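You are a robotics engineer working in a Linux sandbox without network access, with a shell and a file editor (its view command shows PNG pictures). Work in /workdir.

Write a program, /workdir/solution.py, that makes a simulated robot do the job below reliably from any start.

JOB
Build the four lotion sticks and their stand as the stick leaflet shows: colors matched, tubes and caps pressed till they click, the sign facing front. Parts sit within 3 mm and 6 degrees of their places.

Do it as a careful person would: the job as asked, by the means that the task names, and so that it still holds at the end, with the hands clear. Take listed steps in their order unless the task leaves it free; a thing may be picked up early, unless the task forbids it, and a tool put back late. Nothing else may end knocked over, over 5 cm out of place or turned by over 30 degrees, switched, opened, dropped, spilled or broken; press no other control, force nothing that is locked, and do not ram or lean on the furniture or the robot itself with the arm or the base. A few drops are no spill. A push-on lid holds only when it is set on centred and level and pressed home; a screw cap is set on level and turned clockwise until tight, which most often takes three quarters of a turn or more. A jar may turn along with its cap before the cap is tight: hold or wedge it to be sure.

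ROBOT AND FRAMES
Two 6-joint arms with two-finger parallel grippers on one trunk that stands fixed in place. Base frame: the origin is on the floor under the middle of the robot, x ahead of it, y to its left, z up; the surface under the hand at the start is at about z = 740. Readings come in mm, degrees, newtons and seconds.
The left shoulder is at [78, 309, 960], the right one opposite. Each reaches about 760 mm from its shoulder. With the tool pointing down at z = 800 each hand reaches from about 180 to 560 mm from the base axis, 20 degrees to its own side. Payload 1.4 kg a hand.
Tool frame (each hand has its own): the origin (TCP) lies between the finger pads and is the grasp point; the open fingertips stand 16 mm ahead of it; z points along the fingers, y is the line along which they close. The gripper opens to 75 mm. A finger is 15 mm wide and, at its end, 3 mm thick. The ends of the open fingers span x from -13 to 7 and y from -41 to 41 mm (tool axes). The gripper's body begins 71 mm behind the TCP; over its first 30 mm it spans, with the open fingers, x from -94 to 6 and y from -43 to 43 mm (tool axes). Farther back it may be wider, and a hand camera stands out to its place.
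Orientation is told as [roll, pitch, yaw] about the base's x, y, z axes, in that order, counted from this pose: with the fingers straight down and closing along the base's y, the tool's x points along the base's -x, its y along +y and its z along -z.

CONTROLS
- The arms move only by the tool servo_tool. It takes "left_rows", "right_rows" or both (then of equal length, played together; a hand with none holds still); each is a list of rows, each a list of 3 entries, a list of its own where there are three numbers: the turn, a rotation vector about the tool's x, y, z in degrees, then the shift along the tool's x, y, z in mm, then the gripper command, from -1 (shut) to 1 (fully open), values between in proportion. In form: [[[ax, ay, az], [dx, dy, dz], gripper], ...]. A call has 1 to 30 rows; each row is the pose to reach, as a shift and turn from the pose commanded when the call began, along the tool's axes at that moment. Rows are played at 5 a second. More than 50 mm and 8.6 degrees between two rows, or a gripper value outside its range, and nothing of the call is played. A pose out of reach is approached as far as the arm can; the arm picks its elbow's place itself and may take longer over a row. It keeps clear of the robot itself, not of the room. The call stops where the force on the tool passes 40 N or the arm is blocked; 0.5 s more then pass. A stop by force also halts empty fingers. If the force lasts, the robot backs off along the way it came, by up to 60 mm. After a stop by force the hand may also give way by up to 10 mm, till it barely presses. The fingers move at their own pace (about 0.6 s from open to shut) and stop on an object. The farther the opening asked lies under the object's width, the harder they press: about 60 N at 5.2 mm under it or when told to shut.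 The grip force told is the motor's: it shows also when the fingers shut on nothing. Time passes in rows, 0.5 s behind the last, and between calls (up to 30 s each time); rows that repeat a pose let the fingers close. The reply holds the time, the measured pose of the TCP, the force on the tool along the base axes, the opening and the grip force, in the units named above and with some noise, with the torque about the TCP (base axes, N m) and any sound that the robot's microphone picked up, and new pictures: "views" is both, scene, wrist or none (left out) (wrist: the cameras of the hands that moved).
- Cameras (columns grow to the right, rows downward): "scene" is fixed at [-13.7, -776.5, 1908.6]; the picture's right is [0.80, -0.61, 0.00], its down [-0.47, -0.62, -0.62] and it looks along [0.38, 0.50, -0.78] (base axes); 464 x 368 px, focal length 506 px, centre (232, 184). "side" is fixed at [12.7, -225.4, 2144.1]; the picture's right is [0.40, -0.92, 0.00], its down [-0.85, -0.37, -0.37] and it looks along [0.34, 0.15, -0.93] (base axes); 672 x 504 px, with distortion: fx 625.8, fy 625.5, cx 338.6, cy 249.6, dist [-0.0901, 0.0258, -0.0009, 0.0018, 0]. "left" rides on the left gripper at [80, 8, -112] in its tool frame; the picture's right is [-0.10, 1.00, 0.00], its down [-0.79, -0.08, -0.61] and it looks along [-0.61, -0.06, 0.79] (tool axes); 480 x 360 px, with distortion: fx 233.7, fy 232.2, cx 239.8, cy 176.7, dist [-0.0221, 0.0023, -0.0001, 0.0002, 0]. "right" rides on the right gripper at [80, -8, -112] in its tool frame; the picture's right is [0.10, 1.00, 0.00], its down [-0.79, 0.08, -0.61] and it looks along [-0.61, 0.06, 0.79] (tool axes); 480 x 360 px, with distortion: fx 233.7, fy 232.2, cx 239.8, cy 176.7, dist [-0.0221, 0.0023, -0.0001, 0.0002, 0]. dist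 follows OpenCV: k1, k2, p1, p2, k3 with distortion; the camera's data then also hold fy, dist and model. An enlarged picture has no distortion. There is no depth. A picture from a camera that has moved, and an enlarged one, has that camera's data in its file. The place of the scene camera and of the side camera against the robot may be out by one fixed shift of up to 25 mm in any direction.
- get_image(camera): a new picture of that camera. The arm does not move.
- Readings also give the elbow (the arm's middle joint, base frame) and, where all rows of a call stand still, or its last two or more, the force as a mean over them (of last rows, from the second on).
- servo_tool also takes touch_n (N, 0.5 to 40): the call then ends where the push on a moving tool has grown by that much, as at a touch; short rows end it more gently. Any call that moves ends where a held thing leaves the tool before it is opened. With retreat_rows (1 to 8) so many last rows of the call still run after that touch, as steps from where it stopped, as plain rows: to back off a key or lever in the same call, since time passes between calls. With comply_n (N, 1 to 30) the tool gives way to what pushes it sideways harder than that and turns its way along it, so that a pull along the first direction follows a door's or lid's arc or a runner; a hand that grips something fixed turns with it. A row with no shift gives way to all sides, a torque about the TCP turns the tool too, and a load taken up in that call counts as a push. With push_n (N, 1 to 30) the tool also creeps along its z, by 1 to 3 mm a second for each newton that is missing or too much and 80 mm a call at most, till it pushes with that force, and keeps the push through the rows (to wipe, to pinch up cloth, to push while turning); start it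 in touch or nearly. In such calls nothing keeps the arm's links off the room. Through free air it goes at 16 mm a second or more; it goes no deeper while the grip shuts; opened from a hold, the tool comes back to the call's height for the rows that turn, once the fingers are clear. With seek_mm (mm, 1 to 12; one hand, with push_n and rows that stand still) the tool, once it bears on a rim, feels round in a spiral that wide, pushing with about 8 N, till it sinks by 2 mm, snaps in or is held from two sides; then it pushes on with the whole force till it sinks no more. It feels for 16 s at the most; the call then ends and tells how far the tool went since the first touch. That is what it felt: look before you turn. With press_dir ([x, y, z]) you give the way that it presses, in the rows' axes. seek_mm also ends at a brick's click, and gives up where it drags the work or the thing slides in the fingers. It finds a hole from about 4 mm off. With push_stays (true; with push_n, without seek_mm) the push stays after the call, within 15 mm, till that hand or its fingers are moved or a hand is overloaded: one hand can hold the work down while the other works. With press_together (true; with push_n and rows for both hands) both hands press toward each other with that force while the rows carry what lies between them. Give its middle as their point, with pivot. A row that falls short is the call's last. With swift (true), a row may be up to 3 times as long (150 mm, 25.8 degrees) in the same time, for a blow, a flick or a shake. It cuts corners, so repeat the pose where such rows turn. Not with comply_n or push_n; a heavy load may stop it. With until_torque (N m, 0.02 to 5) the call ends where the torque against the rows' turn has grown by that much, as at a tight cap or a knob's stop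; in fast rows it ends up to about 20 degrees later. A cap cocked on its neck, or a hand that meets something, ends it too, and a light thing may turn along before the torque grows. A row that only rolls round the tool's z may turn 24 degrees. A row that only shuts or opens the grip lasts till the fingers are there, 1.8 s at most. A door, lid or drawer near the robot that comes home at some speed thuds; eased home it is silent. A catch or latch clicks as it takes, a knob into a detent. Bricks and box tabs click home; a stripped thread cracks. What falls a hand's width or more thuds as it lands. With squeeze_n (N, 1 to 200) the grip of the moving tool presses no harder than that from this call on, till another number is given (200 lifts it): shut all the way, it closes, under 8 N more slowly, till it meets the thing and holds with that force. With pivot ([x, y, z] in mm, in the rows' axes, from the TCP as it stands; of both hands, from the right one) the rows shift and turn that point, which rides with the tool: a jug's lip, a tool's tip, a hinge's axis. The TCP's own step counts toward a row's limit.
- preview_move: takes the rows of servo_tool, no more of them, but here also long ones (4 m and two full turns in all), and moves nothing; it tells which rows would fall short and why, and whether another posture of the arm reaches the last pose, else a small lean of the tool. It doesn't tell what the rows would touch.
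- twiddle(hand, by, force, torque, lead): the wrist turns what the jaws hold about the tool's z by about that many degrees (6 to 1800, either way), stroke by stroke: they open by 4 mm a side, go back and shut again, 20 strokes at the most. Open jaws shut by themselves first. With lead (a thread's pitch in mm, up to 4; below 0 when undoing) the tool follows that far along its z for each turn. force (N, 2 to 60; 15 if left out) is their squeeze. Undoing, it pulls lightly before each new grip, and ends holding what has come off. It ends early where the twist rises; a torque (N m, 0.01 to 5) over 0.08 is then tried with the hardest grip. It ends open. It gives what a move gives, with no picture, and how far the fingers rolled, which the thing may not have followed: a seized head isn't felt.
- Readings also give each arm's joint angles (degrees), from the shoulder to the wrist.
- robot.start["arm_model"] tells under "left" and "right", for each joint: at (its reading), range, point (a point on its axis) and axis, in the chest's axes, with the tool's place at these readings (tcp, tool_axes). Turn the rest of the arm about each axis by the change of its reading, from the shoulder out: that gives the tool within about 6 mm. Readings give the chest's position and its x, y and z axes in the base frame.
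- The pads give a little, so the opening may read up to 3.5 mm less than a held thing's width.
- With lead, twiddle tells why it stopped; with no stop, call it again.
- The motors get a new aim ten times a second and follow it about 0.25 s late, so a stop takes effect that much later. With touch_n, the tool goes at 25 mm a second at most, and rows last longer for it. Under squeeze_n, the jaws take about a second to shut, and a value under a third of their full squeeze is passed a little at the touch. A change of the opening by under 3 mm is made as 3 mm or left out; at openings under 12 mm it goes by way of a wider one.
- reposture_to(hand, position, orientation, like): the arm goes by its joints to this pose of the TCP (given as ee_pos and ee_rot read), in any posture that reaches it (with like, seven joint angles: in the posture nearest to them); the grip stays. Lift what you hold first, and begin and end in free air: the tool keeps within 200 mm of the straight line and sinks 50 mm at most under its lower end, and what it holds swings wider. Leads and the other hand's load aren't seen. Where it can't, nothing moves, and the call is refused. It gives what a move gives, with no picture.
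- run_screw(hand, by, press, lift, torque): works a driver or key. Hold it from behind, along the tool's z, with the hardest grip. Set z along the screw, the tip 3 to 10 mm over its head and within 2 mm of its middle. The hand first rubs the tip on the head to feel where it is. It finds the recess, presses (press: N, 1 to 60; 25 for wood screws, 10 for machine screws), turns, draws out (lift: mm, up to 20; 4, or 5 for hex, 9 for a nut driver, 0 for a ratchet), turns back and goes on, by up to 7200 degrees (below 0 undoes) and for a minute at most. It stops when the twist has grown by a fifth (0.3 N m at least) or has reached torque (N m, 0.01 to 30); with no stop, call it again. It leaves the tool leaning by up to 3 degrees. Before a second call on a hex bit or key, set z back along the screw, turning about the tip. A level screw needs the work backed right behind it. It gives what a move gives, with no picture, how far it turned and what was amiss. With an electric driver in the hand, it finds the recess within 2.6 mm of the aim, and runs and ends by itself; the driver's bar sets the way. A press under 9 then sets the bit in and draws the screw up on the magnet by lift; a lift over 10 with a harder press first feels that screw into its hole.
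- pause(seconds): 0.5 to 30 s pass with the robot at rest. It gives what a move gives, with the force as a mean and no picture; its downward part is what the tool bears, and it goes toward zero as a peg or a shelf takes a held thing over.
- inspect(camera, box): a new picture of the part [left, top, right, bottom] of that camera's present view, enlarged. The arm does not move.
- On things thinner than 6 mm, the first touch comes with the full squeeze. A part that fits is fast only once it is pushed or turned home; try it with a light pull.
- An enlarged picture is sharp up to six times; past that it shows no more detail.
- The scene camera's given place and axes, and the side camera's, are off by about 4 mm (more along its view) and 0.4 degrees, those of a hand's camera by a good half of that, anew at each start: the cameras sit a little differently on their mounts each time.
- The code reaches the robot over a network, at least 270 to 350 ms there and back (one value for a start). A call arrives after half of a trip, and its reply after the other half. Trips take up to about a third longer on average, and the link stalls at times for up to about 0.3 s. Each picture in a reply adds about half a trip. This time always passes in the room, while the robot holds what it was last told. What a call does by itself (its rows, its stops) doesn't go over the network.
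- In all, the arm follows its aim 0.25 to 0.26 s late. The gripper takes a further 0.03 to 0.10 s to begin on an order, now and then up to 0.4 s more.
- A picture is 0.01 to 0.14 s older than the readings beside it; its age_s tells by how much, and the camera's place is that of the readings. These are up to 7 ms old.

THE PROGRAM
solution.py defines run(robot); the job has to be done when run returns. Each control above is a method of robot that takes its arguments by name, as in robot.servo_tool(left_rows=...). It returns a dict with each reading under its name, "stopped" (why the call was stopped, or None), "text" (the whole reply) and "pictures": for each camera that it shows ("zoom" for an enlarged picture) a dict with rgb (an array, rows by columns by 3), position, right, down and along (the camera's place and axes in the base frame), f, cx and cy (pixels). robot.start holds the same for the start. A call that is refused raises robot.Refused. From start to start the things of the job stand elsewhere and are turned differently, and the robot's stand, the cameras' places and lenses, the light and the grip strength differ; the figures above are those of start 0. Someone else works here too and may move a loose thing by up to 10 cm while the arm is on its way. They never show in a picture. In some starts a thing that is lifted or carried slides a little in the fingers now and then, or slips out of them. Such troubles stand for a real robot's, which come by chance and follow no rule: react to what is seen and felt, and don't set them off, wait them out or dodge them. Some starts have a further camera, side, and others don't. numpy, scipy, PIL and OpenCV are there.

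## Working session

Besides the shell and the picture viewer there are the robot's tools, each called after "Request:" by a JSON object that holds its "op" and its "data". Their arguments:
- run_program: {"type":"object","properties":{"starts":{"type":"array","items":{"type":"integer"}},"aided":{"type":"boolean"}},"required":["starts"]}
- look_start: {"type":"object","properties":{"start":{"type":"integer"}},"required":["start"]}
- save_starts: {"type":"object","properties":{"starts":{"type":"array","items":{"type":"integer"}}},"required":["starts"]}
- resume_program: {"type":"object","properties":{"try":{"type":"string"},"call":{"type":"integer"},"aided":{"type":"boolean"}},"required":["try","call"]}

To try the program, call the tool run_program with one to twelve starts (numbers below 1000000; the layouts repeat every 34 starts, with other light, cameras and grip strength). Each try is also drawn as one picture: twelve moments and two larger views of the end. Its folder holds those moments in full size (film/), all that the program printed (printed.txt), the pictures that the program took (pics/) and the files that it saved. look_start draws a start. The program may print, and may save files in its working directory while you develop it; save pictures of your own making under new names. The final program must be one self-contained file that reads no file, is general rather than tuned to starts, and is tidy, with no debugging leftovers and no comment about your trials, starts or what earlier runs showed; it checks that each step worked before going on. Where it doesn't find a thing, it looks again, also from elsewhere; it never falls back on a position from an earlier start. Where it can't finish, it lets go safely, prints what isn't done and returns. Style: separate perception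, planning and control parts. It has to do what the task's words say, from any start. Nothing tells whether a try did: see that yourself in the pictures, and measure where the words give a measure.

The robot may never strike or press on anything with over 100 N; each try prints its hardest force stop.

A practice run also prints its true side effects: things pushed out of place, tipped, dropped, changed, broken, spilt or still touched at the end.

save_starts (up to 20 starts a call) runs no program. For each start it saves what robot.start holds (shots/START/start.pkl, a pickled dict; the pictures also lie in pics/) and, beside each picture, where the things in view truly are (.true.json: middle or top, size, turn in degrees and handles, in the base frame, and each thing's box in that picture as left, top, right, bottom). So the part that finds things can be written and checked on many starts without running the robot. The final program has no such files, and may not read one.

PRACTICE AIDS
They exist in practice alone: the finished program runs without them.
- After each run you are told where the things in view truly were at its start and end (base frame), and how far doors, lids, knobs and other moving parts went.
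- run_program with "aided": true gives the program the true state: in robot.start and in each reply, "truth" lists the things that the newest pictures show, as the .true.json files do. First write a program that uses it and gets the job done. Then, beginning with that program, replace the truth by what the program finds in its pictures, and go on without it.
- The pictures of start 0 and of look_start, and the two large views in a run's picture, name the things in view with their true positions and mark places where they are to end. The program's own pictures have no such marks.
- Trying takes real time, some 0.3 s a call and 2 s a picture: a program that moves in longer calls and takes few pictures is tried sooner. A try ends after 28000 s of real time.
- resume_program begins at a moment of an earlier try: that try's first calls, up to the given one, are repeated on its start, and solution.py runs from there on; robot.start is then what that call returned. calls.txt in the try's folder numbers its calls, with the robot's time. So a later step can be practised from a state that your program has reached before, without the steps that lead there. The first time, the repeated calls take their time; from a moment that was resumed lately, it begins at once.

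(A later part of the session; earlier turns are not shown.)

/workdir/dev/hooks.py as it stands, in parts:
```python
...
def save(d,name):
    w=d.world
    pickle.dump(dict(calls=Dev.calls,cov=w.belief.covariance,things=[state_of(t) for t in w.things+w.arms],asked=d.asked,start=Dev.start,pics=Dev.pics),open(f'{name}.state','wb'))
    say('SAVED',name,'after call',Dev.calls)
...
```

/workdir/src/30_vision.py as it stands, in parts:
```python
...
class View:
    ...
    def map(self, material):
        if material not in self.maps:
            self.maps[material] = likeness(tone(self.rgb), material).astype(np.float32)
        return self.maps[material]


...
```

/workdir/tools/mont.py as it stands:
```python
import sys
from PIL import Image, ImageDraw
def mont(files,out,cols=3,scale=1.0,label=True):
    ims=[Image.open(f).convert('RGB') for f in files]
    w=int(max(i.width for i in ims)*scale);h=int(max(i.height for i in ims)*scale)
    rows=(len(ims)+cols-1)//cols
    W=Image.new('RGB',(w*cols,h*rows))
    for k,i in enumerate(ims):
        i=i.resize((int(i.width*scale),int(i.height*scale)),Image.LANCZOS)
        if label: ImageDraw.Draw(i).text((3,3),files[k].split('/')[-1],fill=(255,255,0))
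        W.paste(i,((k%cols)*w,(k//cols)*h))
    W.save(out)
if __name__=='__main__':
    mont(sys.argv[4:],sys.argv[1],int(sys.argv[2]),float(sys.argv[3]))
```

Request:
{"op": "run_program", "data": {"starts": [20,21,22,23,24,25]}}

```text
start 20: the program ran to its end; ended at 1222 s after 877 calls; force stops 0; side effects: none; picture: runs/065_start20/film.png
truly, at the start (base frame, mm): counter stand middle [498.0, -89.0, 755.0], turned -90.0 degrees; purple twist dial middle [454.0, 219.0, 772.0], turned -103.0 degrees; purple balm refill middle [566.0, -497.0, 774.0], turned -86.0 degrees; green twist dial middle [483.0, 348.0, 772.0], turned -103.0 degrees; green balm refill middle [557.0, -366.0, 774.0], turned -86.0 degrees; orange twist dial middle [439.0, 155.0, 772.0], turned -103.0 degrees; orange balm refill middle [562.0, -431.0, 774.0], turned -86.0 degrees; blue twist dial middle [468.0, 284.0, 772.0], turned -103.0 degrees; blue balm refill middle [552.0, -300.0, 774.0], turned -86.0 degrees; slotted post middle [638.0, 263.0, 820.0], turned -103.0 degrees; slotted post middle [616.0, 165.0, 820.0], turned -103.0 degrees; wooden sign middle [654.0, -392.0, 775.0], turned -86.0 degrees; purple tube middle [541.0, 267.0, 771.0], turned -103.0 degrees; purple cap middle [478.0, -305.0, 760.0], turned -86.0 degrees; green tube middle [512.0, 138.0, 771.0], turned -103.0 degrees; green cap middle [487.0, -437.0, 760.0], turned -86.0 degrees
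truly, at the end (base frame, mm): counter stand middle [299.0, -17.0, 755.0], turned -89.0 degrees; purple balm refill middle [285.0, 70.0, 817.0], turned -21.0 degrees; green twist dial middle [287.0, 12.0, 790.0], turned -164.0 degrees; green balm refill middle [287.0, 11.0, 817.0], turned -10.0 degrees; orange twist dial middle [288.0, -46.0, 790.0], turned -149.0 degrees; orange balm refill middle [288.0, -46.0, 817.0], turned -20.0 degrees; blue twist dial middle [289.0, -104.0, 790.0], turned -163.0 degrees; blue balm refill middle [288.0, -104.0, 817.0], turned -33.0 degrees; slotted post middle [332.0, 84.0, 826.0], turned -88.0 degrees; slotted post middle [336.0, -116.0, 826.0], turned 91.0 degrees; wooden sign middle [334.0, -16.0, 881.0], turned -89.0 degrees; purple tube middle [286.0, 70.0, 807.0], turned -88.0 degrees; purple cap middle [286.0, 70.0, 838.0], turned -24.0 degrees; green tube middle [287.0, 12.0, 807.0], turned -89.0 degrees; green cap middle [287.0, 12.0, 838.0], turned -10.0 degrees; orange tube middle [288.0, -46.0, 807.0], turned -90.0 degrees
All parts are in place.

start 21: the program ran to its end; ended at 1209 s after 838 calls; force stops 0; side effects: none; picture: runs/065_start21/film.png
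truly, at the start (base frame, mm): counter stand middle [532.0, -105.0, 755.0], turned -93.0 degrees; purple twist dial middle [433.0, 182.0, 772.0], turned -94.0 degrees; purple balm refill middle [523.0, -498.0, 774.0], turned -90.0 degrees; green twist dial middle [442.0, 313.0, 772.0], turned -94.0 degrees; green balm refill middle [523.0, -366.0, 774.0], turned -90.0 degrees; orange twist dial middle [429.0, 116.0, 772.0], turned -94.0 degrees; orange balm refill middle [523.0, -432.0, 774.0], turned -90.0 degrees; blue twist dial middle [437.0, 247.0, 772.0], turned -94.0 degrees; blue balm refill middle [523.0, -300.0, 774.0], turned -90.0 degrees; slotted post middle [608.0, 254.0, 820.0], turned -94.0 degrees; slotted post middle [602.0, 154.0, 820.0], turned -94.0 degrees; wooden sign middle [618.0, -399.0, 775.0], turned -90.0 degrees; purple tube middle [512.0, 243.0, 771.0], turned -94.0 degrees; purple cap middle [448.0, -300.0, 760.0], turned -90.0 degrees; green tube middle [504.0, 111.0, 771.0], turned -94.0 degrees; green cap middle [448.0, -432.0, 760.0], turned -90.0 degrees
truly, at the end (base frame, mm): counter stand middle [302.0, -24.0, 755.0], turned -91.0 degrees; purple twist dial middle [293.0, 64.0, 790.0], turned -123.0 degrees; purple balm refill middle [293.0, 64.0, 817.0], turned 1.0 degrees; green twist dial middle [292.0, 6.0, 790.0], turned -154.0 degrees; green balm refill middle [291.0, 5.0, 817.0], turned -18.0 degrees; orange twist dial middle [290.0, -53.0, 790.0], turned -124.0 degrees; orange balm refill middle [290.0, -53.0, 817.0], turned -27.0 degrees; blue twist dial middle [290.0, -111.0, 790.0], turned -139.0 degrees; blue balm refill middle [290.0, -110.0, 817.0], turned -46.0 degrees; slotted post middle [339.0,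 75.0, 826.0], turned -91.0 degrees; slotted post middle [336.0, -125.0, 826.0], turned 89.0 degrees; wooden sign middle [338.0, -25.0, 881.0], turned -91.0 degrees; purple tube middle [293.0, 64.0, 807.0], turned -91.0 degrees; purple cap middle [293.0, 64.0, 838.0], turned -31.0 degrees; green tube middle [292.0, 6.0, 807.0], turned -90.0 degrees; green cap middle [292.0, 6.0, 838.0], turned -16.0 degrees
All parts are in place.

start 22: the program ran to its end; ended at 1324 s after 885 calls; force stops 0; side effects: none; picture: runs/065_start22/film.png
truly, at the start (base frame, mm): counter stand middle [486.0, -131.0, 755.0], turned 72.0 degrees; purple twist dial middle [472.0, 162.0, 772.0], turned -82.0 degrees; purple balm refill middle [543.0, -563.0, 774.0], turned -87.0 degrees; green twist dial middle [453.0, 292.0, 772.0], turned -82.0 degrees; green balm refill middle [535.0, -431.0, 774.0], turned -87.0 degrees; orange twist dial middle [482.0, 97.0, 772.0], turned -82.0 degrees; orange balm refill middle [539.0, -497.0, 774.0], turned -87.0 degrees; blue twist dial middle [462.0, 227.0, 772.0], turned -82.0 degrees; blue balm refill middle [532.0, -366.0, 774.0], turned -87.0 degrees; slotted post middle [628.0, 269.0, 820.0], turned -82.0 degrees; slotted post middle [643.0, 170.0, 820.0], turned -82.0 degrees; wooden sign middle [632.0, -459.0, 775.0], turned -87.0 degrees; purple tube middle [537.0, 238.0, 771.0], turned -82.0 degrees; purple cap middle [457.0, -370.0, 760.0], turned -87.0 degrees; green tube middle [556.0, 108.0, 771.0], turned -82.0 degrees; green cap middle [464.0, -501.0, 760.0], turned -87.0 degrees
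truly, at the end (base frame, mm): counter stand middle [304.0, -26.0, 755.0], turned -89.0 degrees; purple twist dial middle [291.0, 61.0, 790.0], turned -114.0 degrees; purple balm refill middle [291.0, 60.0, 817.0], turned 3.0 degrees; green twist dial middle [292.0, 3.0, 790.0], turned -140.0 degrees; green balm refill middle [292.0, 3.0, 817.0], turned -21.0 degrees; orange twist dial middle [293.0, -55.0, 790.0], turned -105.0 degrees; orange balm refill middle [293.0, -54.0, 817.0], turned -12.0 degrees; blue twist dial middle [294.0, -114.0, 790.0], turned -123.0 degrees; blue balm refill middle [294.0, -114.0, 817.0], turned -23.0 degrees; slotted post middle [341.0, -126.0, 826.0], turned 91.0 degrees; slotted post middle [337.0, 75.0, 826.0], turned -88.0 degrees; wooden sign middle [340.0, -25.0, 881.0], turned -89.0 degrees; purple tube middle [291.0, 61.0, 807.0], turned -89.0 degrees; purple cap middle [291.0, 61.0, 838.0], turned -11.0 degrees; green tube middle [292.0, 3.0, 807.0], turned -90.0 degrees; green cap middle [292.0, 3.0, 838.0], turned -11.0 degrees
the right hand can't reach [ 538. -567.  838.]
the left hand can't reach [632. 170. 910.]
All parts are in place.

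start 23: the program ran to its end; ended at 1236 s after 873 calls; force stops 0; side effects: none; picture: runs/065_start23/film.png
truly, at the start (base frame, mm): counter stand middle [494.0, -13.0, 755.0], turned -82.0 degrees; purple twist dial middle [479.0, 313.0, 772.0], turned -85.0 degrees; purple balm refill middle [524.0, -448.0, 774.0], turned -95.0 degrees; green twist dial middle [467.0, 444.0, 772.0], turned -85.0 degrees; green balm refill middle [536.0, -317.0, 774.0], turned -95.0 degrees; orange twist dial middle [484.0, 247.0, 772.0], turned -85.0 degrees; orange balm refill middle [530.0, -382.0, 774.0], turned -95.0 degrees; blue twist dial middle [473.0, 378.0, 772.0], turned -85.0 degrees; blue balm refill middle [542.0, -251.0, 774.0], turned -95.0 degrees; slotted post middle [641.0, 410.0, 820.0], turned -85.0 degrees; slotted post middle [649.0, 311.0, 820.0], turned -85.0 degrees; wooden sign middle [628.0, -358.0, 775.0], turned -95.0 degrees; purple tube middle [547.0, 385.0, 771.0], turned -85.0 degrees; purple cap middle [467.0, -244.0, 760.0], turned -95.0 degrees; green tube middle [559.0, 253.0, 771.0], turned -85.0 degrees; green cap middle [456.0, -376.0, 760.0], turned -95.0 degrees
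truly, at the end (base frame, mm): counter stand middle [289.0, -17.0, 755.0], turned -90.0 degrees; purple twist dial middle [277.0, 71.0, 790.0], turned -126.0 degrees; purple balm refill middle [277.0, 72.0, 817.0], turned -21.0 degrees; green twist dial middle [277.0, 13.0, 790.0], turned -161.0 degrees; green balm refill middle [277.0, 13.0, 817.0], turned -42.0 degrees; orange twist dial middle [278.0, -45.0, 790.0], turned -146.0 degrees; orange balm refill middle [278.0, -45.0, 817.0], turned -36.0 degrees; blue twist dial middle [277.0, -103.0, 790.0], turned -156.0 degrees; blue balm refill middle [277.0, -103.0, 817.0], turned -51.0 degrees; slotted post middle [324.0, -117.0, 826.0], turned 90.0 degrees; slotted post middle [324.0, 84.0, 826.0], turned -90.0 degrees; wooden sign middle [324.0, -18.0, 881.0], turned -90.0 degrees; purple tube middle [277.0, 71.0, 807.0], turned -89.0 degrees; purple cap middle [277.0, 71.0, 838.0], turned -50.0 degrees; green tube middle [277.0, 13.0, 807.0], turned -92.0 degrees; green cap middle [277.0, 13.0, 838.0], turned -19.0 degrees
All parts are in place.

start 24: the program ran to its end; ended at 1293 s after 880 calls; force stops 0; side effects: none; picture: runs/065_start24/film.png
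truly, at the start (base frame, mm): counter stand middle [503.0, -116.0, 755.0], turned -163.0 degrees; purple twist dial middle [420.0, 207.0, 772.0], turned -92.0 degrees; purple balm refill middle [519.0, -470.0, 774.0], turned -91.0 degrees; green twist dial middle [424.0, 339.0, 772.0], turned -92.0 degrees; green balm refill middle [521.0, -338.0, 774.0], turned -91.0 degrees; orange twist dial middle [418.0, 141.0, 772.0], turned -92.0 degrees; orange balm refill middle [520.0, -404.0, 774.0], turned -91.0 degrees; blue twist dial middle [422.0, 273.0, 772.0], turned -92.0 degrees; blue balm refill middle [522.0, -272.0, 774.0], turned -91.0 degrees; slotted post middle [592.0, 285.0, 820.0], turned -92.0 degrees; slotted post middle [589.0, 185.0, 820.0], turned -92.0 degrees; wooden sign middle [615.0, -372.0, 775.0], turned -91.0 degrees; purple tube middle [497.0, 271.0, 771.0], turned -92.0 degrees; purple cap middle [447.0, -270.0, 760.0], turned -91.0 degrees; green tube middle [493.0, 139.0, 771.0], turned -92.0 degrees; green cap middle [445.0, -402.0, 760.0], turned -91.0 degrees
truly, at the end (base frame, mm): counter stand middle [295.0, -23.0, 755.0], turned -91.0 degrees; purple balm refill middle [285.0, 65.0, 817.0], turned -18.0 degrees; green twist dial middle [283.0, 7.0, 790.0], turned -151.0 degrees; green balm refill middle [283.0, 7.0, 817.0], turned -31.0 degrees; orange twist dial middle [283.0, -51.0, 790.0], turned -122.0 degrees; orange balm refill middle [284.0, -51.0, 817.0], turned -34.0 degrees; blue twist dial middle [282.0, -109.0, 790.0], turned -134.0 degrees; blue balm refill middle [282.0, -109.0, 817.0], turned -48.0 degrees; slotted post middle [328.0, -124.0, 826.0], turned 89.0 degrees; slotted post middle [332.0, 77.0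, 826.0], turned -91.0 degrees; wooden sign middle [330.0, -23.0, 881.0], turned -91.0 degrees; purple tube middle [285.0, 65.0, 807.0], turned -91.0 degrees; purple cap middle [285.0, 65.0, 838.0], turned -31.0 degrees; green tube middle [283.0, 7.0, 807.0], turned -89.0 degrees; green cap middle [283.0, 7.0, 838.0], turned -17.0 degrees; orange tube middle [283.0, -51.0, 807.0], turned -91.0 degrees
the blue dial isn't where it was
All parts are in place.

start 25: the program ran to its end; ended at 1276 s after 902 calls; force stops 0; side effects: none; picture: runs/065_start25/film.png
truly, at the start (base frame, mm): counter stand middle [474.0, -56.0, 755.0], turned 89.0 degrees; purple twist dial middle [479.0, 218.0, 772.0], turned -86.0 degrees; purple balm refill middle [542.0, -539.0, 774.0], turned -82.0 degrees; green twist dial middle [470.0, 350.0, 772.0], turned -86.0 degrees; green balm refill middle [524.0, -409.0, 774.0], turned -82.0 degrees; orange twist dial middle [483.0, 152.0, 772.0], turned -86.0 degrees; orange balm refill middle [533.0, -474.0, 774.0], turned -82.0 degrees; blue twist dial middle [475.0, 284.0, 772.0], turned -86.0 degrees; blue balm refill middle [515.0, -343.0, 774.0], turned -82.0 degrees; slotted post middle [643.0, 312.0, 820.0], turned -86.0 degrees; slotted post middle [649.0, 212.0, 820.0], turned -86.0 degrees; wooden sign middle [623.0, -428.0, 775.0], turned -82.0 degrees; purple tube middle [549.0, 289.0, 771.0], turned -86.0 degrees; purple cap middle [441.0, -353.0, 760.0], turned -82.0 degrees; green tube middle [558.0, 157.0, 771.0], turned -86.0 degrees; green cap middle [459.0, -484.0, 760.0], turned -82.0 degrees
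truly, at the end (base frame, mm): counter stand middle [290.0, -31.0, 755.0], turned -93.0 degrees; purple twist dial middle [282.0, 56.0, 790.0], turned -122.0 degrees; purple balm refill middle [282.0, 56.0, 817.0], turned 5.0 degrees; green twist dial middle [280.0, -2.0, 790.0], turned -149.0 degrees; green balm refill middle [280.0, -2.0, 817.0], turned -6.0 degrees; orange twist dial middle [277.0, -59.0, 790.0], turned -134.0 degrees; orange balm refill middle [277.0, -60.0, 817.0], turned -25.0 degrees; blue twist dial middle [274.0, -117.0, 790.0], turned -149.0 degrees; blue balm refill middle [275.0, -117.0, 817.0], turned -48.0 degrees; slotted post middle [320.0, -133.0, 826.0], turned 87.0 degrees; slotted post middle [330.0, 67.0, 826.0], turned -92.0 degrees; wooden sign middle [325.0, -33.0, 881.0], turned -93.0 degrees; purple tube middle [282.0, 56.0, 807.0], turned -95.0 degrees; purple cap middle [282.0, 56.0, 838.0], turned -22.0 degrees; green tube middle [280.0, -2.0, 807.0], turned -93.0 degrees; green cap middle [280.0, -2.0, 838.0], turned 5.0 degrees
All parts are in place.
```

```bash
cd /workdir && cat > tools/ends.py <<'E'
"""ends.py RUN : the end of each try: scene crop and the program's own last pictures of the stand"""
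import sys,glob,os,json
from PIL import Image,ImageDraw
rows=[]
for d in sorted(glob.glob(f'/workdir/runs/{sys.argv[1]}_start*'),key=lambda f:int(f.split('start')[1])):
    last=sorted(glob.glob(d+'/film/*.png'))[-1];im=Image.open(last).convert('RGB')
    pics=sorted(glob.glob(d+'/pics/*_zoom.png'),key=lambda f:int(os.path.basename(f).split('_')[0]))
    tiles=[im.resize((378,300))]+[Image.open(pics[k]).convert('RGB').resize((400,300)) for k in map(int,sys.argv[2:] or (-1,-2))]
    ImageDraw.Draw(tiles[0]).text((4,4),os.path.basename(d),fill='yellow');rows.append(tiles)
W=sum(t.width for t in rows[0]);out=Image.new('RGB',(W,300*len(rows)))
for r,tiles in enumerate(rows):
    x=0
    for t in tiles: out.paste(t,(x,300*r));x+=t.width
out.save('/tmp/ends.png')
E
python tools/ends.py 065; head -c 600 runs/065_start20/calls.txt; grep -c . runs/065_start20/calls.txt; ls runs/065_start20
```

```text
1 0.2 s get_image
2 0.6 s get_image
3 1.4 s preview_move
4 3.4 s servo_tool
5 3.6 s get_image
6 4.2 s preview_move
7 5.8 s servo_tool
8 6.1 s get_image
9 6.6 s preview_move
10 9.0 s servo_tool
11 9.2 s get_image
12 13.2 s inspect
13 15.6 s preview_move
14 17.8 s servo_tool
15 18.1 s get_image
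16 19.1 s inspect
17 20.2 s inspect
18 20.9 s inspect
19 21.5 s inspect
20 22.2 s inspect
21 22.9 s inspect
22 23.6 s inspect
23 24.5 s inspect
24 25.2 s inspect
25 26.1 s inspect
26 26.9 s inspect
27 27.8 s inspect
28 28.4 s inspect
29 29.3 s inspect
30 30.0 s preview_move
31 31.6 s servo_tool
32 31.8 s 877
calls.txt
film
film.png
pics
printed.txt
solution.py
```

View /tmp/ends.png

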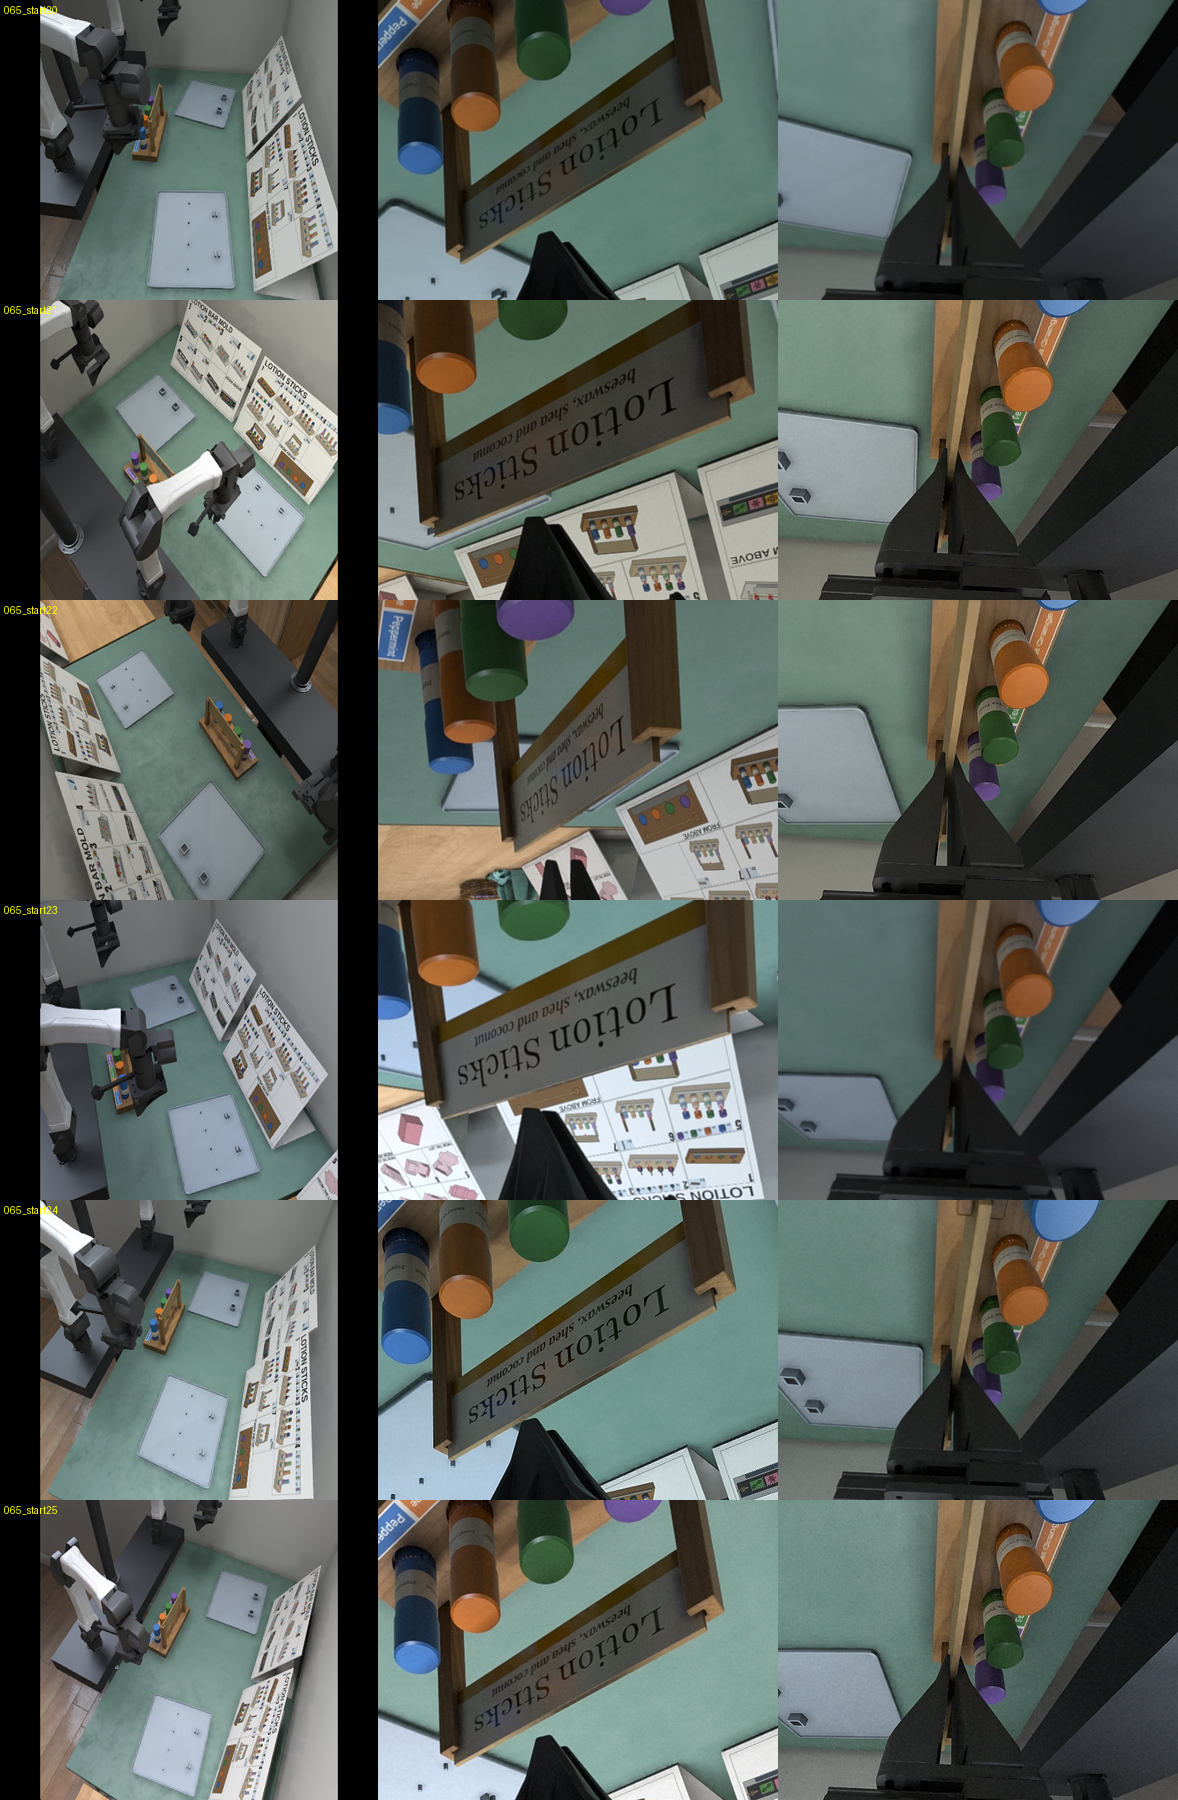

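Request:
{"op": "run_program", "data": {"starts": [26,27,28,29,30,31]}}

```text
start 26: the program ran to its end; ended at 1228 s after 839 calls; force stops 0; side effects: none; picture: runs/066_start26/film.png
truly, at the start (base frame, mm): counter stand middle [591.0, -43.0, 755.0], turned -91.0 degrees; purple twist dial middle [479.0, 277.0, 772.0], turned -97.0 degrees; purple balm refill middle [547.0, -465.0, 774.0], turned -108.0 degrees; green twist dial middle [494.0, 408.0, 772.0], turned -97.0 degrees; green balm refill middle [588.0, -339.0, 774.0], turned -108.0 degrees; orange twist dial middle [471.0, 211.0, 772.0], turned -97.0 degrees; orange balm refill middle [567.0, -402.0, 774.0], turned -108.0 degrees; blue twist dial middle [486.0, 342.0, 772.0], turned -97.0 degrees; blue balm refill middle [608.0, -276.0, 774.0], turned -108.0 degrees; slotted post middle [657.0, 339.0, 820.0], turned -97.0 degrees; slotted post middle [645.0, 240.0, 820.0], turned -97.0 degrees; wooden sign middle [668.0, -400.0, 775.0], turned -108.0 degrees; purple tube middle [561.0, 333.0, 771.0], turned -97.0 degrees; purple cap middle [537.0, -253.0, 760.0], turned -108.0 degrees; green tube middle [545.0, 202.0, 771.0], turned -97.0 degrees; green cap middle [496.0, -379.0, 760.0], turned -108.0 degrees
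truly, at the end (base frame, mm): counter stand middle [315.0, -16.0, 755.0], turned -92.0 degrees; purple twist dial middle [306.0, 72.0, 790.0], turned -145.0 degrees; purple balm refill middle [307.0, 72.0, 817.0], turned -34.0 degrees; green twist dial middle [304.0, 13.0, 790.0], turned -158.0 degrees; green balm refill middle [305.0, 14.0, 817.0], turned -47.0 degrees; orange twist dial middle [303.0, -45.0, 790.0], turned -145.0 degrees; orange balm refill middle [302.0, -45.0, 817.0], turned -50.0 degrees; blue twist dial middle [301.0, -103.0, 790.0], turned -161.0 degrees; blue balm refill middle [301.0, -104.0, 817.0], turned -66.0 degrees; slotted post middle [353.0, 83.0, 826.0], turned -91.0 degrees; slotted post middle [347.0, -117.0, 826.0], turned 88.0 degrees; wooden sign middle [351.0, -17.0, 881.0], turned -92.0 degrees; purple tube middle [306.0, 72.0, 807.0], turned -92.0 degrees; purple cap middle [306.0, 72.0, 838.0], turned -50.0 degrees; green tube middle [304.0, 13.0, 807.0], turned -93.0 degrees; green cap middle [304.0, 13.0, 838.0], turned -35.0 degrees
the orange tube isn't where it was
All parts are in place.

start 27: the program ran to its end; ended at 1237 s after 863 calls; force stops 0; side effects: none; picture: runs/066_start27/film.png
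truly, at the start (base frame, mm): counter stand middle [574.0, -93.0, 755.0], turned -84.0 degrees; purple twist dial middle [486.0, 214.0, 772.0], turned -94.0 degrees; purple balm refill middle [538.0, -501.0, 774.0], turned -97.0 degrees; green twist dial middle [496.0, 346.0, 772.0], turned -94.0 degrees; green balm refill middle [554.0, -370.0, 774.0], turned -97.0 degrees; orange twist dial middle [482.0, 148.0, 772.0], turned -94.0 degrees; orange balm refill middle [546.0, -436.0, 774.0], turned -97.0 degrees; blue twist dial middle [491.0, 280.0, 772.0], turned -94.0 degrees; blue balm refill middle [562.0, -305.0, 774.0], turned -97.0 degrees; slotted post middle [662.0, 284.0, 820.0], turned -94.0 degrees; slotted post middle [655.0, 185.0, 820.0], turned -94.0 degrees; wooden sign middle [644.0, -414.0, 775.0], turned -97.0 degrees; purple tube middle [566.0, 275.0, 771.0], turned -94.0 degrees; purple cap middle [487.0, -296.0, 760.0], turned -97.0 degrees; green tube middle [556.0, 143.0, 771.0], turned -94.0 degrees; green cap middle [471.0, -427.0, 760.0], turned -97.0 degrees
truly, at the end (base frame, mm): counter stand middle [296.0, -16.0, 755.0], turned -90.0 degrees; purple twist dial middle [285.0, 71.0, 790.0], turned -120.0 degrees; purple balm refill middle [284.0, 72.0, 817.0], turned -5.0 degrees; green twist dial middle [285.0, 13.0, 790.0], turned -156.0 degrees; green balm refill middle [284.0, 13.0, 817.0], turned -23.0 degrees; orange twist dial middle [285.0, -44.0, 790.0], turned -141.0 degrees; orange balm refill middle [285.0, -44.0, 817.0], turned -36.0 degrees; blue twist dial middle [285.0, -103.0, 790.0], turned -157.0 degrees; blue balm refill middle [285.0, -103.0, 817.0], turned -52.0 degrees; slotted post middle [331.0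, -116.0, 826.0], turned 90.0 degrees; slotted post middle [331.0, 84.0, 826.0], turned -90.0 degrees; wooden sign middle [331.0, -17.0, 881.0], turned -90.0 degrees; purple tube middle [285.0, 71.0, 807.0], turned -90.0 degrees; purple cap middle [285.0, 71.0, 838.0], turned -37.0 degrees; green tube middle [285.0, 13.0, 807.0], turned -90.0 degrees; green cap middle [285.0, 13.0, 838.0], turned -21.0 degrees
All parts are in place.

start 28: the program ran to its end; ended at 1219 s after 836 calls; force stops 0; side effects: none; picture: runs/066_start28/film.png
truly, at the start (base frame, mm): counter stand middle [529.0, -149.0, 755.0], turned -168.0 degrees; purple twist dial middle [492.0, 144.0, 772.0], turned -91.0 degrees; purple balm refill middle [531.0, -531.0, 774.0], turned -97.0 degrees; green twist dial middle [493.0, 276.0, 772.0], turned -91.0 degrees; green balm refill middle [548.0, -401.0, 774.0], turned -97.0 degrees; orange twist dial middle [492.0, 78.0, 772.0], turned -91.0 degrees; orange balm refill middle [540.0, -466.0, 774.0], turned -97.0 degrees; blue twist dial middle [493.0, 210.0, 772.0], turned -91.0 degrees; blue balm refill middle [557.0, -335.0, 774.0], turned -97.0 degrees; slotted post middle [663.0, 226.0, 820.0], turned -91.0 degrees; slotted post middle [662.0, 126.0, 820.0], turned -91.0 degrees; wooden sign middle [638.0, -446.0, 775.0], turned -97.0 degrees; purple tube middle [568.0, 209.0, 771.0], turned -91.0 degrees; purple cap middle [483.0, -325.0, 760.0], turned -97.0 degrees; green tube middle [567.0, 77.0, 771.0], turned -91.0 degrees; green cap middle [466.0, -456.0, 760.0], turned -97.0 degrees
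truly, at the end (base frame, mm): counter stand middle [286.0, -24.0, 755.0], turned -91.0 degrees; purple twist dial middle [277.0, 64.0, 790.0], turned -121.0 degrees; purple balm refill middle [277.0, 64.0, 817.0], turned -7.0 degrees; green twist dial middle [276.0, 6.0, 790.0], turned -152.0 degrees; green balm refill middle [276.0, 6.0, 817.0], turned -24.0 degrees; orange twist dial middle [275.0, -52.0, 790.0], turned -123.0 degrees; orange balm refill middle [275.0, -52.0, 817.0], turned -38.0 degrees; blue twist dial middle [273.0, -110.0, 790.0], turned -137.0 degrees; blue balm refill middle [273.0, -110.0, 817.0], turned -49.0 degrees; slotted post middle [320.0, -124.0, 826.0], turned 89.0 degrees; slotted post middle [323.0, 76.0, 826.0], turned -91.0 degrees; wooden sign middle [322.0, -24.0, 881.0], turned -91.0 degrees; purple tube middle [277.0, 64.0, 807.0], turned -93.0 degrees; purple cap middle [277.0, 64.0, 838.0], turned -39.0 degrees; green tube middle [276.0, 6.0, 807.0], turned -92.0 degrees; green cap middle [276.0, 6.0, 838.0], turned -24.0 degrees
All parts are in place.

start 29: the program ran to its end; ended at 1308 s after 870 calls; force stops 0; side effects: none; picture: runs/066_start29/film.png
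truly, at the start (base frame, mm): counter stand middle [524.0, -50.0, 755.0], turned -114.0 degrees; purple twist dial middle [487.0, 236.0, 772.0], turned -87.0 degrees; purple balm refill middle [575.0, -468.0, 774.0], turned -85.0 degrees; green twist dial middle [480.0, 368.0, 772.0], turned -87.0 degrees; green balm refill middle [563.0, -336.0, 774.0], turned -85.0 degrees; orange twist dial middle [490.0, 170.0, 772.0], turned -87.0 degrees; orange balm refill middle [569.0, -402.0, 774.0], turned -85.0 degrees; blue twist dial middle [483.0, 302.0, 772.0], turned -87.0 degrees; blue balm refill middle [558.0, -270.0, 774.0], turned -85.0 degrees; slotted post middle [652.0, 328.0, 820.0], turned -87.0 degrees; slotted post middle [657.0, 228.0, 820.0], turned -87.0 degrees; wooden sign middle [661.0, -361.0, 775.0], turned -85.0 degrees; purple tube middle [558.0, 306.0, 771.0], turned -87.0 degrees; purple cap middle [483.0, -277.0, 760.0], turned -85.0 degrees; green tube middle [565.0, 174.0, 771.0], turned -87.0 degrees; green cap middle [494.0, -408.0, 760.0], turned -85.0 degrees
truly, at the end (base frame, mm): counter stand middle [289.0, -37.0, 755.0], turned -90.0 degrees; purple twist dial middle [278.0, 51.0, 790.0], turned -132.0 degrees; purple balm refill middle [277.0, 51.0, 817.0], turned -10.0 degrees; green twist dial middle [278.0, -7.0, 790.0], turned -163.0 degrees; green balm refill middle [278.0, -7.0, 817.0], turned -24.0 degrees; orange twist dial middle [278.0, -65.0, 790.0], turned -137.0 degrees; orange balm refill middle [278.0, -65.0, 817.0], turned -24.0 degrees; blue twist dial middle [278.0, -124.0, 790.0], turned -146.0 degrees; blue balm refill middle [279.0, -124.0, 817.0], turned -38.0 degrees; slotted post middle [324.0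, -137.0, 826.0], turned 90.0 degrees; slotted post middle [324.0, 64.0, 826.0], turned -90.0 degrees; wooden sign middle [324.0, -36.0, 881.0], turned -90.0 degrees; purple tube middle [278.0, 51.0, 807.0], turned -91.0 degrees; purple cap middle [278.0, 51.0, 838.0], turned -24.0 degrees; green tube middle [278.0, -7.0, 807.0], turned -92.0 degrees; green cap middle [278.0, -7.0, 838.0], turned -10.0 degrees
All parts are in place.

start 30: the program ran to its end; ended at 1836 s after 1132 calls; force stops 0; side effects: none; picture: runs/066_start30/film.png
truly, at the start (base frame, mm): counter stand middle [548.0, -88.0, 755.0], turned -85.0 degrees; purple twist dial middle [432.0, 206.0, 772.0], turned -99.0 degrees; purple balm refill middle [500.0, -530.0, 774.0], turned -111.0 degrees; green twist dial middle [452.0, 337.0, 772.0], turned -99.0 degrees; green balm refill middle [547.0, -406.0, 774.0], turned -111.0 degrees; orange twist dial middle [422.0, 141.0, 772.0], turned -99.0 degrees; orange balm refill middle [523.0, -468.0, 774.0], turned -111.0 degrees; blue twist dial middle [442.0, 272.0, 772.0], turned -99.0 degrees; blue balm refill middle [570.0, -345.0, 774.0], turned -111.0 degrees; slotted post middle [613.0, 263.0, 820.0], turned -99.0 degrees; slotted post middle [598.0, 164.0, 820.0], turned -99.0 degrees; wooden sign middle [624.0, -471.0, 775.0], turned -111.0 degrees; purple tube middle [517.0, 260.0, 771.0], turned -99.0 degrees; purple cap middle [500.0, -318.0, 760.0], turned -111.0 degrees; green tube middle [497.0, 130.0, 771.0], turned -99.0 degrees; green cap middle [453.0, -442.0, 760.0], turned -111.0 degrees
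truly, at the end (base frame, mm): counter stand middle [290.0, -18.0, 755.0], turned -90.0 degrees; purple twist dial middle [278.0, 68.0, 790.0], turned -127.0 degrees; purple balm refill middle [277.0, 67.0, 817.0], turned -22.0 degrees; green twist dial middle [278.0, 10.0, 790.0], turned -146.0 degrees; green balm refill middle [278.0, 10.0, 817.0], turned -35.0 degrees; orange twist dial middle [277.0, -48.0, 790.0], turned -132.0 degrees; orange balm refill middle [278.0, -47.0, 817.0], turned -47.0 degrees; blue twist dial middle [278.0, -105.0, 790.0], turned -160.0 degrees; blue balm refill middle [398.0, -146.0, 751.0], turned -120.0 degrees; slotted post middle [613.0, 263.0, 820.0], turned -99.0 degrees; slotted post middle [598.0, 164.0, 820.0], turned -99.0 degrees; wooden sign middle [624.0, -471.0, 775.0], turned -111.0 degrees; purple tube middle [278.0, 68.0, 807.0], turned -89.0 degrees; purple cap middle [500.0, -318.0, 760.0], turned -111.0 degrees; green tube middle [278.0, 10.0, 807.0], turned -92.0 degrees; green cap middle [453.0, -442.0, 760.0], turned -111.0 degrees
the blue refill isn't in the fingers
the blue refill is nowhere to be seen
the blue refill is nowhere to be seen
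the blue refill is nowhere to be seen
the blue refill is nowhere to be seen
the blue refill is nowhere to be seen
the blue refill is nowhere to be seen
the blue refill is nowhere to be seen
the blue refill is nowhere to be seen
the blue refill is nowhere to be seen
Not done: blue refill, purple cap, green cap, orange cap, blue cap, first post, second post, sign

start 31: the program ran to its end; ended at 1228 s after 838 calls; force stops 0; side effects: none; picture: runs/066_start31/film.png
truly, at the start (base frame, mm): counter stand middle [578.0, -95.0, 755.0], turned -59.0 degrees; purple twist dial middle [466.0, 196.0, 772.0], turned -85.0 degrees; purple balm refill middle [543.0, -534.0, 774.0], turned -74.0 degrees; green twist dial middle [455.0, 328.0, 772.0], turned -85.0 degrees; green balm refill middle [508.0, -406.0, 774.0], turned -74.0 degrees; orange twist dial middle [472.0, 131.0, 772.0], turned -85.0 degrees; orange balm refill middle [525.0, -470.0, 774.0], turned -74.0 degrees; blue twist dial middle [461.0, 262.0, 772.0], turned -85.0 degrees; blue balm refill middle [490.0, -343.0, 774.0], turned -74.0 degrees; slotted post middle [629.0, 293.0, 820.0], turned -85.0 degrees; slotted post middle [637.0, 194.0, 820.0], turned -85.0 degrees; wooden sign middle [608.0, -413.0, 775.0], turned -74.0 degrees; purple tube middle [536.0, 268.0, 771.0], turned -85.0 degrees; purple cap middle [418.0, -363.0, 760.0], turned -74.0 degrees; green tube middle [547.0, 137.0, 771.0], turned -85.0 degrees; green cap middle [453.0, -490.0, 760.0], turned -74.0 degrees
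truly, at the end (base frame, mm): counter stand middle [298.0, -30.0, 755.0], turned -91.0 degrees; purple twist dial middle [289.0, 57.0, 790.0], turned -117.0 degrees; purple balm refill middle [288.0, 57.0, 817.0], turned 19.0 degrees; green twist dial middle [288.0, 0.0, 790.0], turned -145.0 degrees; green balm refill middle [287.0, 0.0, 817.0], turned -1.0 degrees; orange twist dial middle [287.0, -59.0, 790.0], turned -130.0 degrees; orange balm refill middle [287.0, -59.0, 817.0], turned -22.0 degrees; blue twist dial middle [286.0, -117.0, 790.0], turned -147.0 degrees; blue balm refill middle [287.0, -117.0, 817.0], turned -25.0 degrees; slotted post middle [335.0, 69.0, 826.0], turned -90.0 degrees; slotted post middle [332.0, -131.0, 826.0], turned 89.0 degrees; wooden sign middle [333.0, -32.0, 881.0], turned -91.0 degrees; purple tube middle [289.0, 57.0, 807.0], turned -90.0 degrees; purple cap middle [289.0, 57.0, 838.0], turned 1.0 degrees; green tube middle [288.0, 0.0, 807.0], turned -92.0 degrees; green cap middle [288.0, 0.0, 838.0], turned 15.0 degrees
All parts are in place.
```

View /workdir/runs/066_start30/film.png

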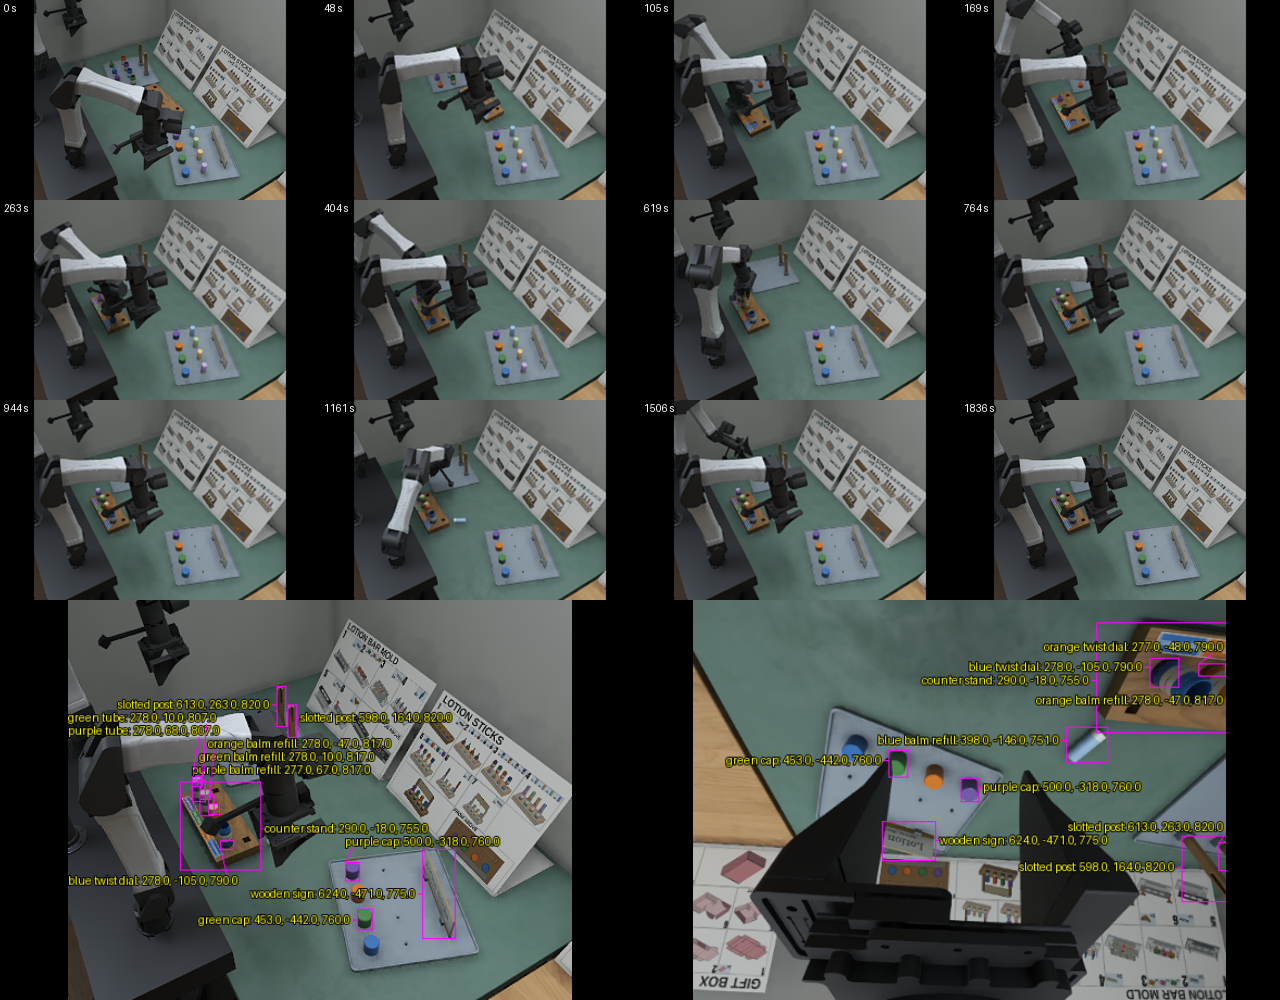

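```bash
cd /workdir; python tools/ends.py 066; awk 'NR>=455 && NR<=520' runs/066_start30/calls.txt | tr '\n' ';'; ls runs/066_start30/pics | grep png | sort -n | awk -F_ '$1>480 && $1<600' | tr '\n' ' '
```

```text
455 641.8 s inspect;456 643.4 s servo_tool;457 644.4 s servo_tool;458 645.5 s servo_tool;459 646.5 s servo_tool;460 647.5 s servo_tool;461 650.2 s servo_tool;462 651.4 s servo_tool;463 653.7 s servo_tool;464 655.0 s servo_tool;465 655.3 s inspect;466 656.2 s preview_move;467 660.0 s servo_tool;468 661.5 s servo_tool;469 664.1 s servo_tool;470 664.5 s get_image;471 666.0 s preview_move;472 669.3 s servo_tool;473 669.6 s get_image;474 670.7 s inspect;475 671.7 s preview_move;476 674.3 s servo_tool;477 675.2 s preview_move;478 678.8 s servo_tool;479 679.1 s get_image;480 680.4 s inspect;481 681.4 s preview_move;482 685.0 s servo_tool;483 685.8 s preview_move;484 688.5 s servo_tool;485 688.8 s get_image;486 689.9 s inspect;487 690.8 s preview_move;488 693.4 s servo_tool;489 694.3 s preview_move;490 697.9 s servo_tool;491 698.3 s get_image;492 699.6 s preview_move;493 703.2 s servo_tool;494 704.0 s preview_move;495 707.2 s servo_tool;496 707.5 s get_image;497 708.4 s preview_move;498 711.6 s servo_tool;499 712.4 s preview_move;500 716.2 s servo_tool;501 716.6 s get_image;502 717.9 s preview_move;503 722.1 s servo_tool;504 722.4 s get_image;505 723.3 s preview_move;506 726.1 s servo_tool;507 727.0 s preview_move;508 731.8 s servo_tool;509 732.1 s get_image;510 733.3 s preview_move;511 737.5 s servo_tool;512 737.9 s get_image;513 738.6 s inspect;514 739.9 s preview_move;515 742.9 s servo_tool;516 743.3 s get_image;517 744.5 s inspect;518 745.3 s preview_move;519 748.1 s servo_tool;520 749.0 s preview_move;483_zoom.png 484_zoom.png 486_zoom.png 489_zoom.png 491_zoom.png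 493_zoom.png 495_zoom.png 496_zoom.png 500_zoom.png 503_zoom.png 505_zoom.png 516_zoom.png 521_right.png 524_right.png 525_zoom.png 530_left.png 531_zoom.png 537_right.png 538_zoom.png 543_left.png 548_right.png 553_left.png 556_left.png 562_right.png 565_right.png 566_zoom.png 569_right.png 570_zoom.png 575_left.png 578_left.png 584_right.png 587_right.png 588_zoom.png 593_left.png 595_right.png 596_zoom.png 
```

```bash
cd /workdir && python tools/mont.py /tmp/m.png 3 1 runs/066_start30/pics/{503_zoom,505_zoom,516_zoom,521_right,524_right,525_zoom}.png; cp /tmp/ends.png /tmp/ends66.png
```

```text
(no output)
```

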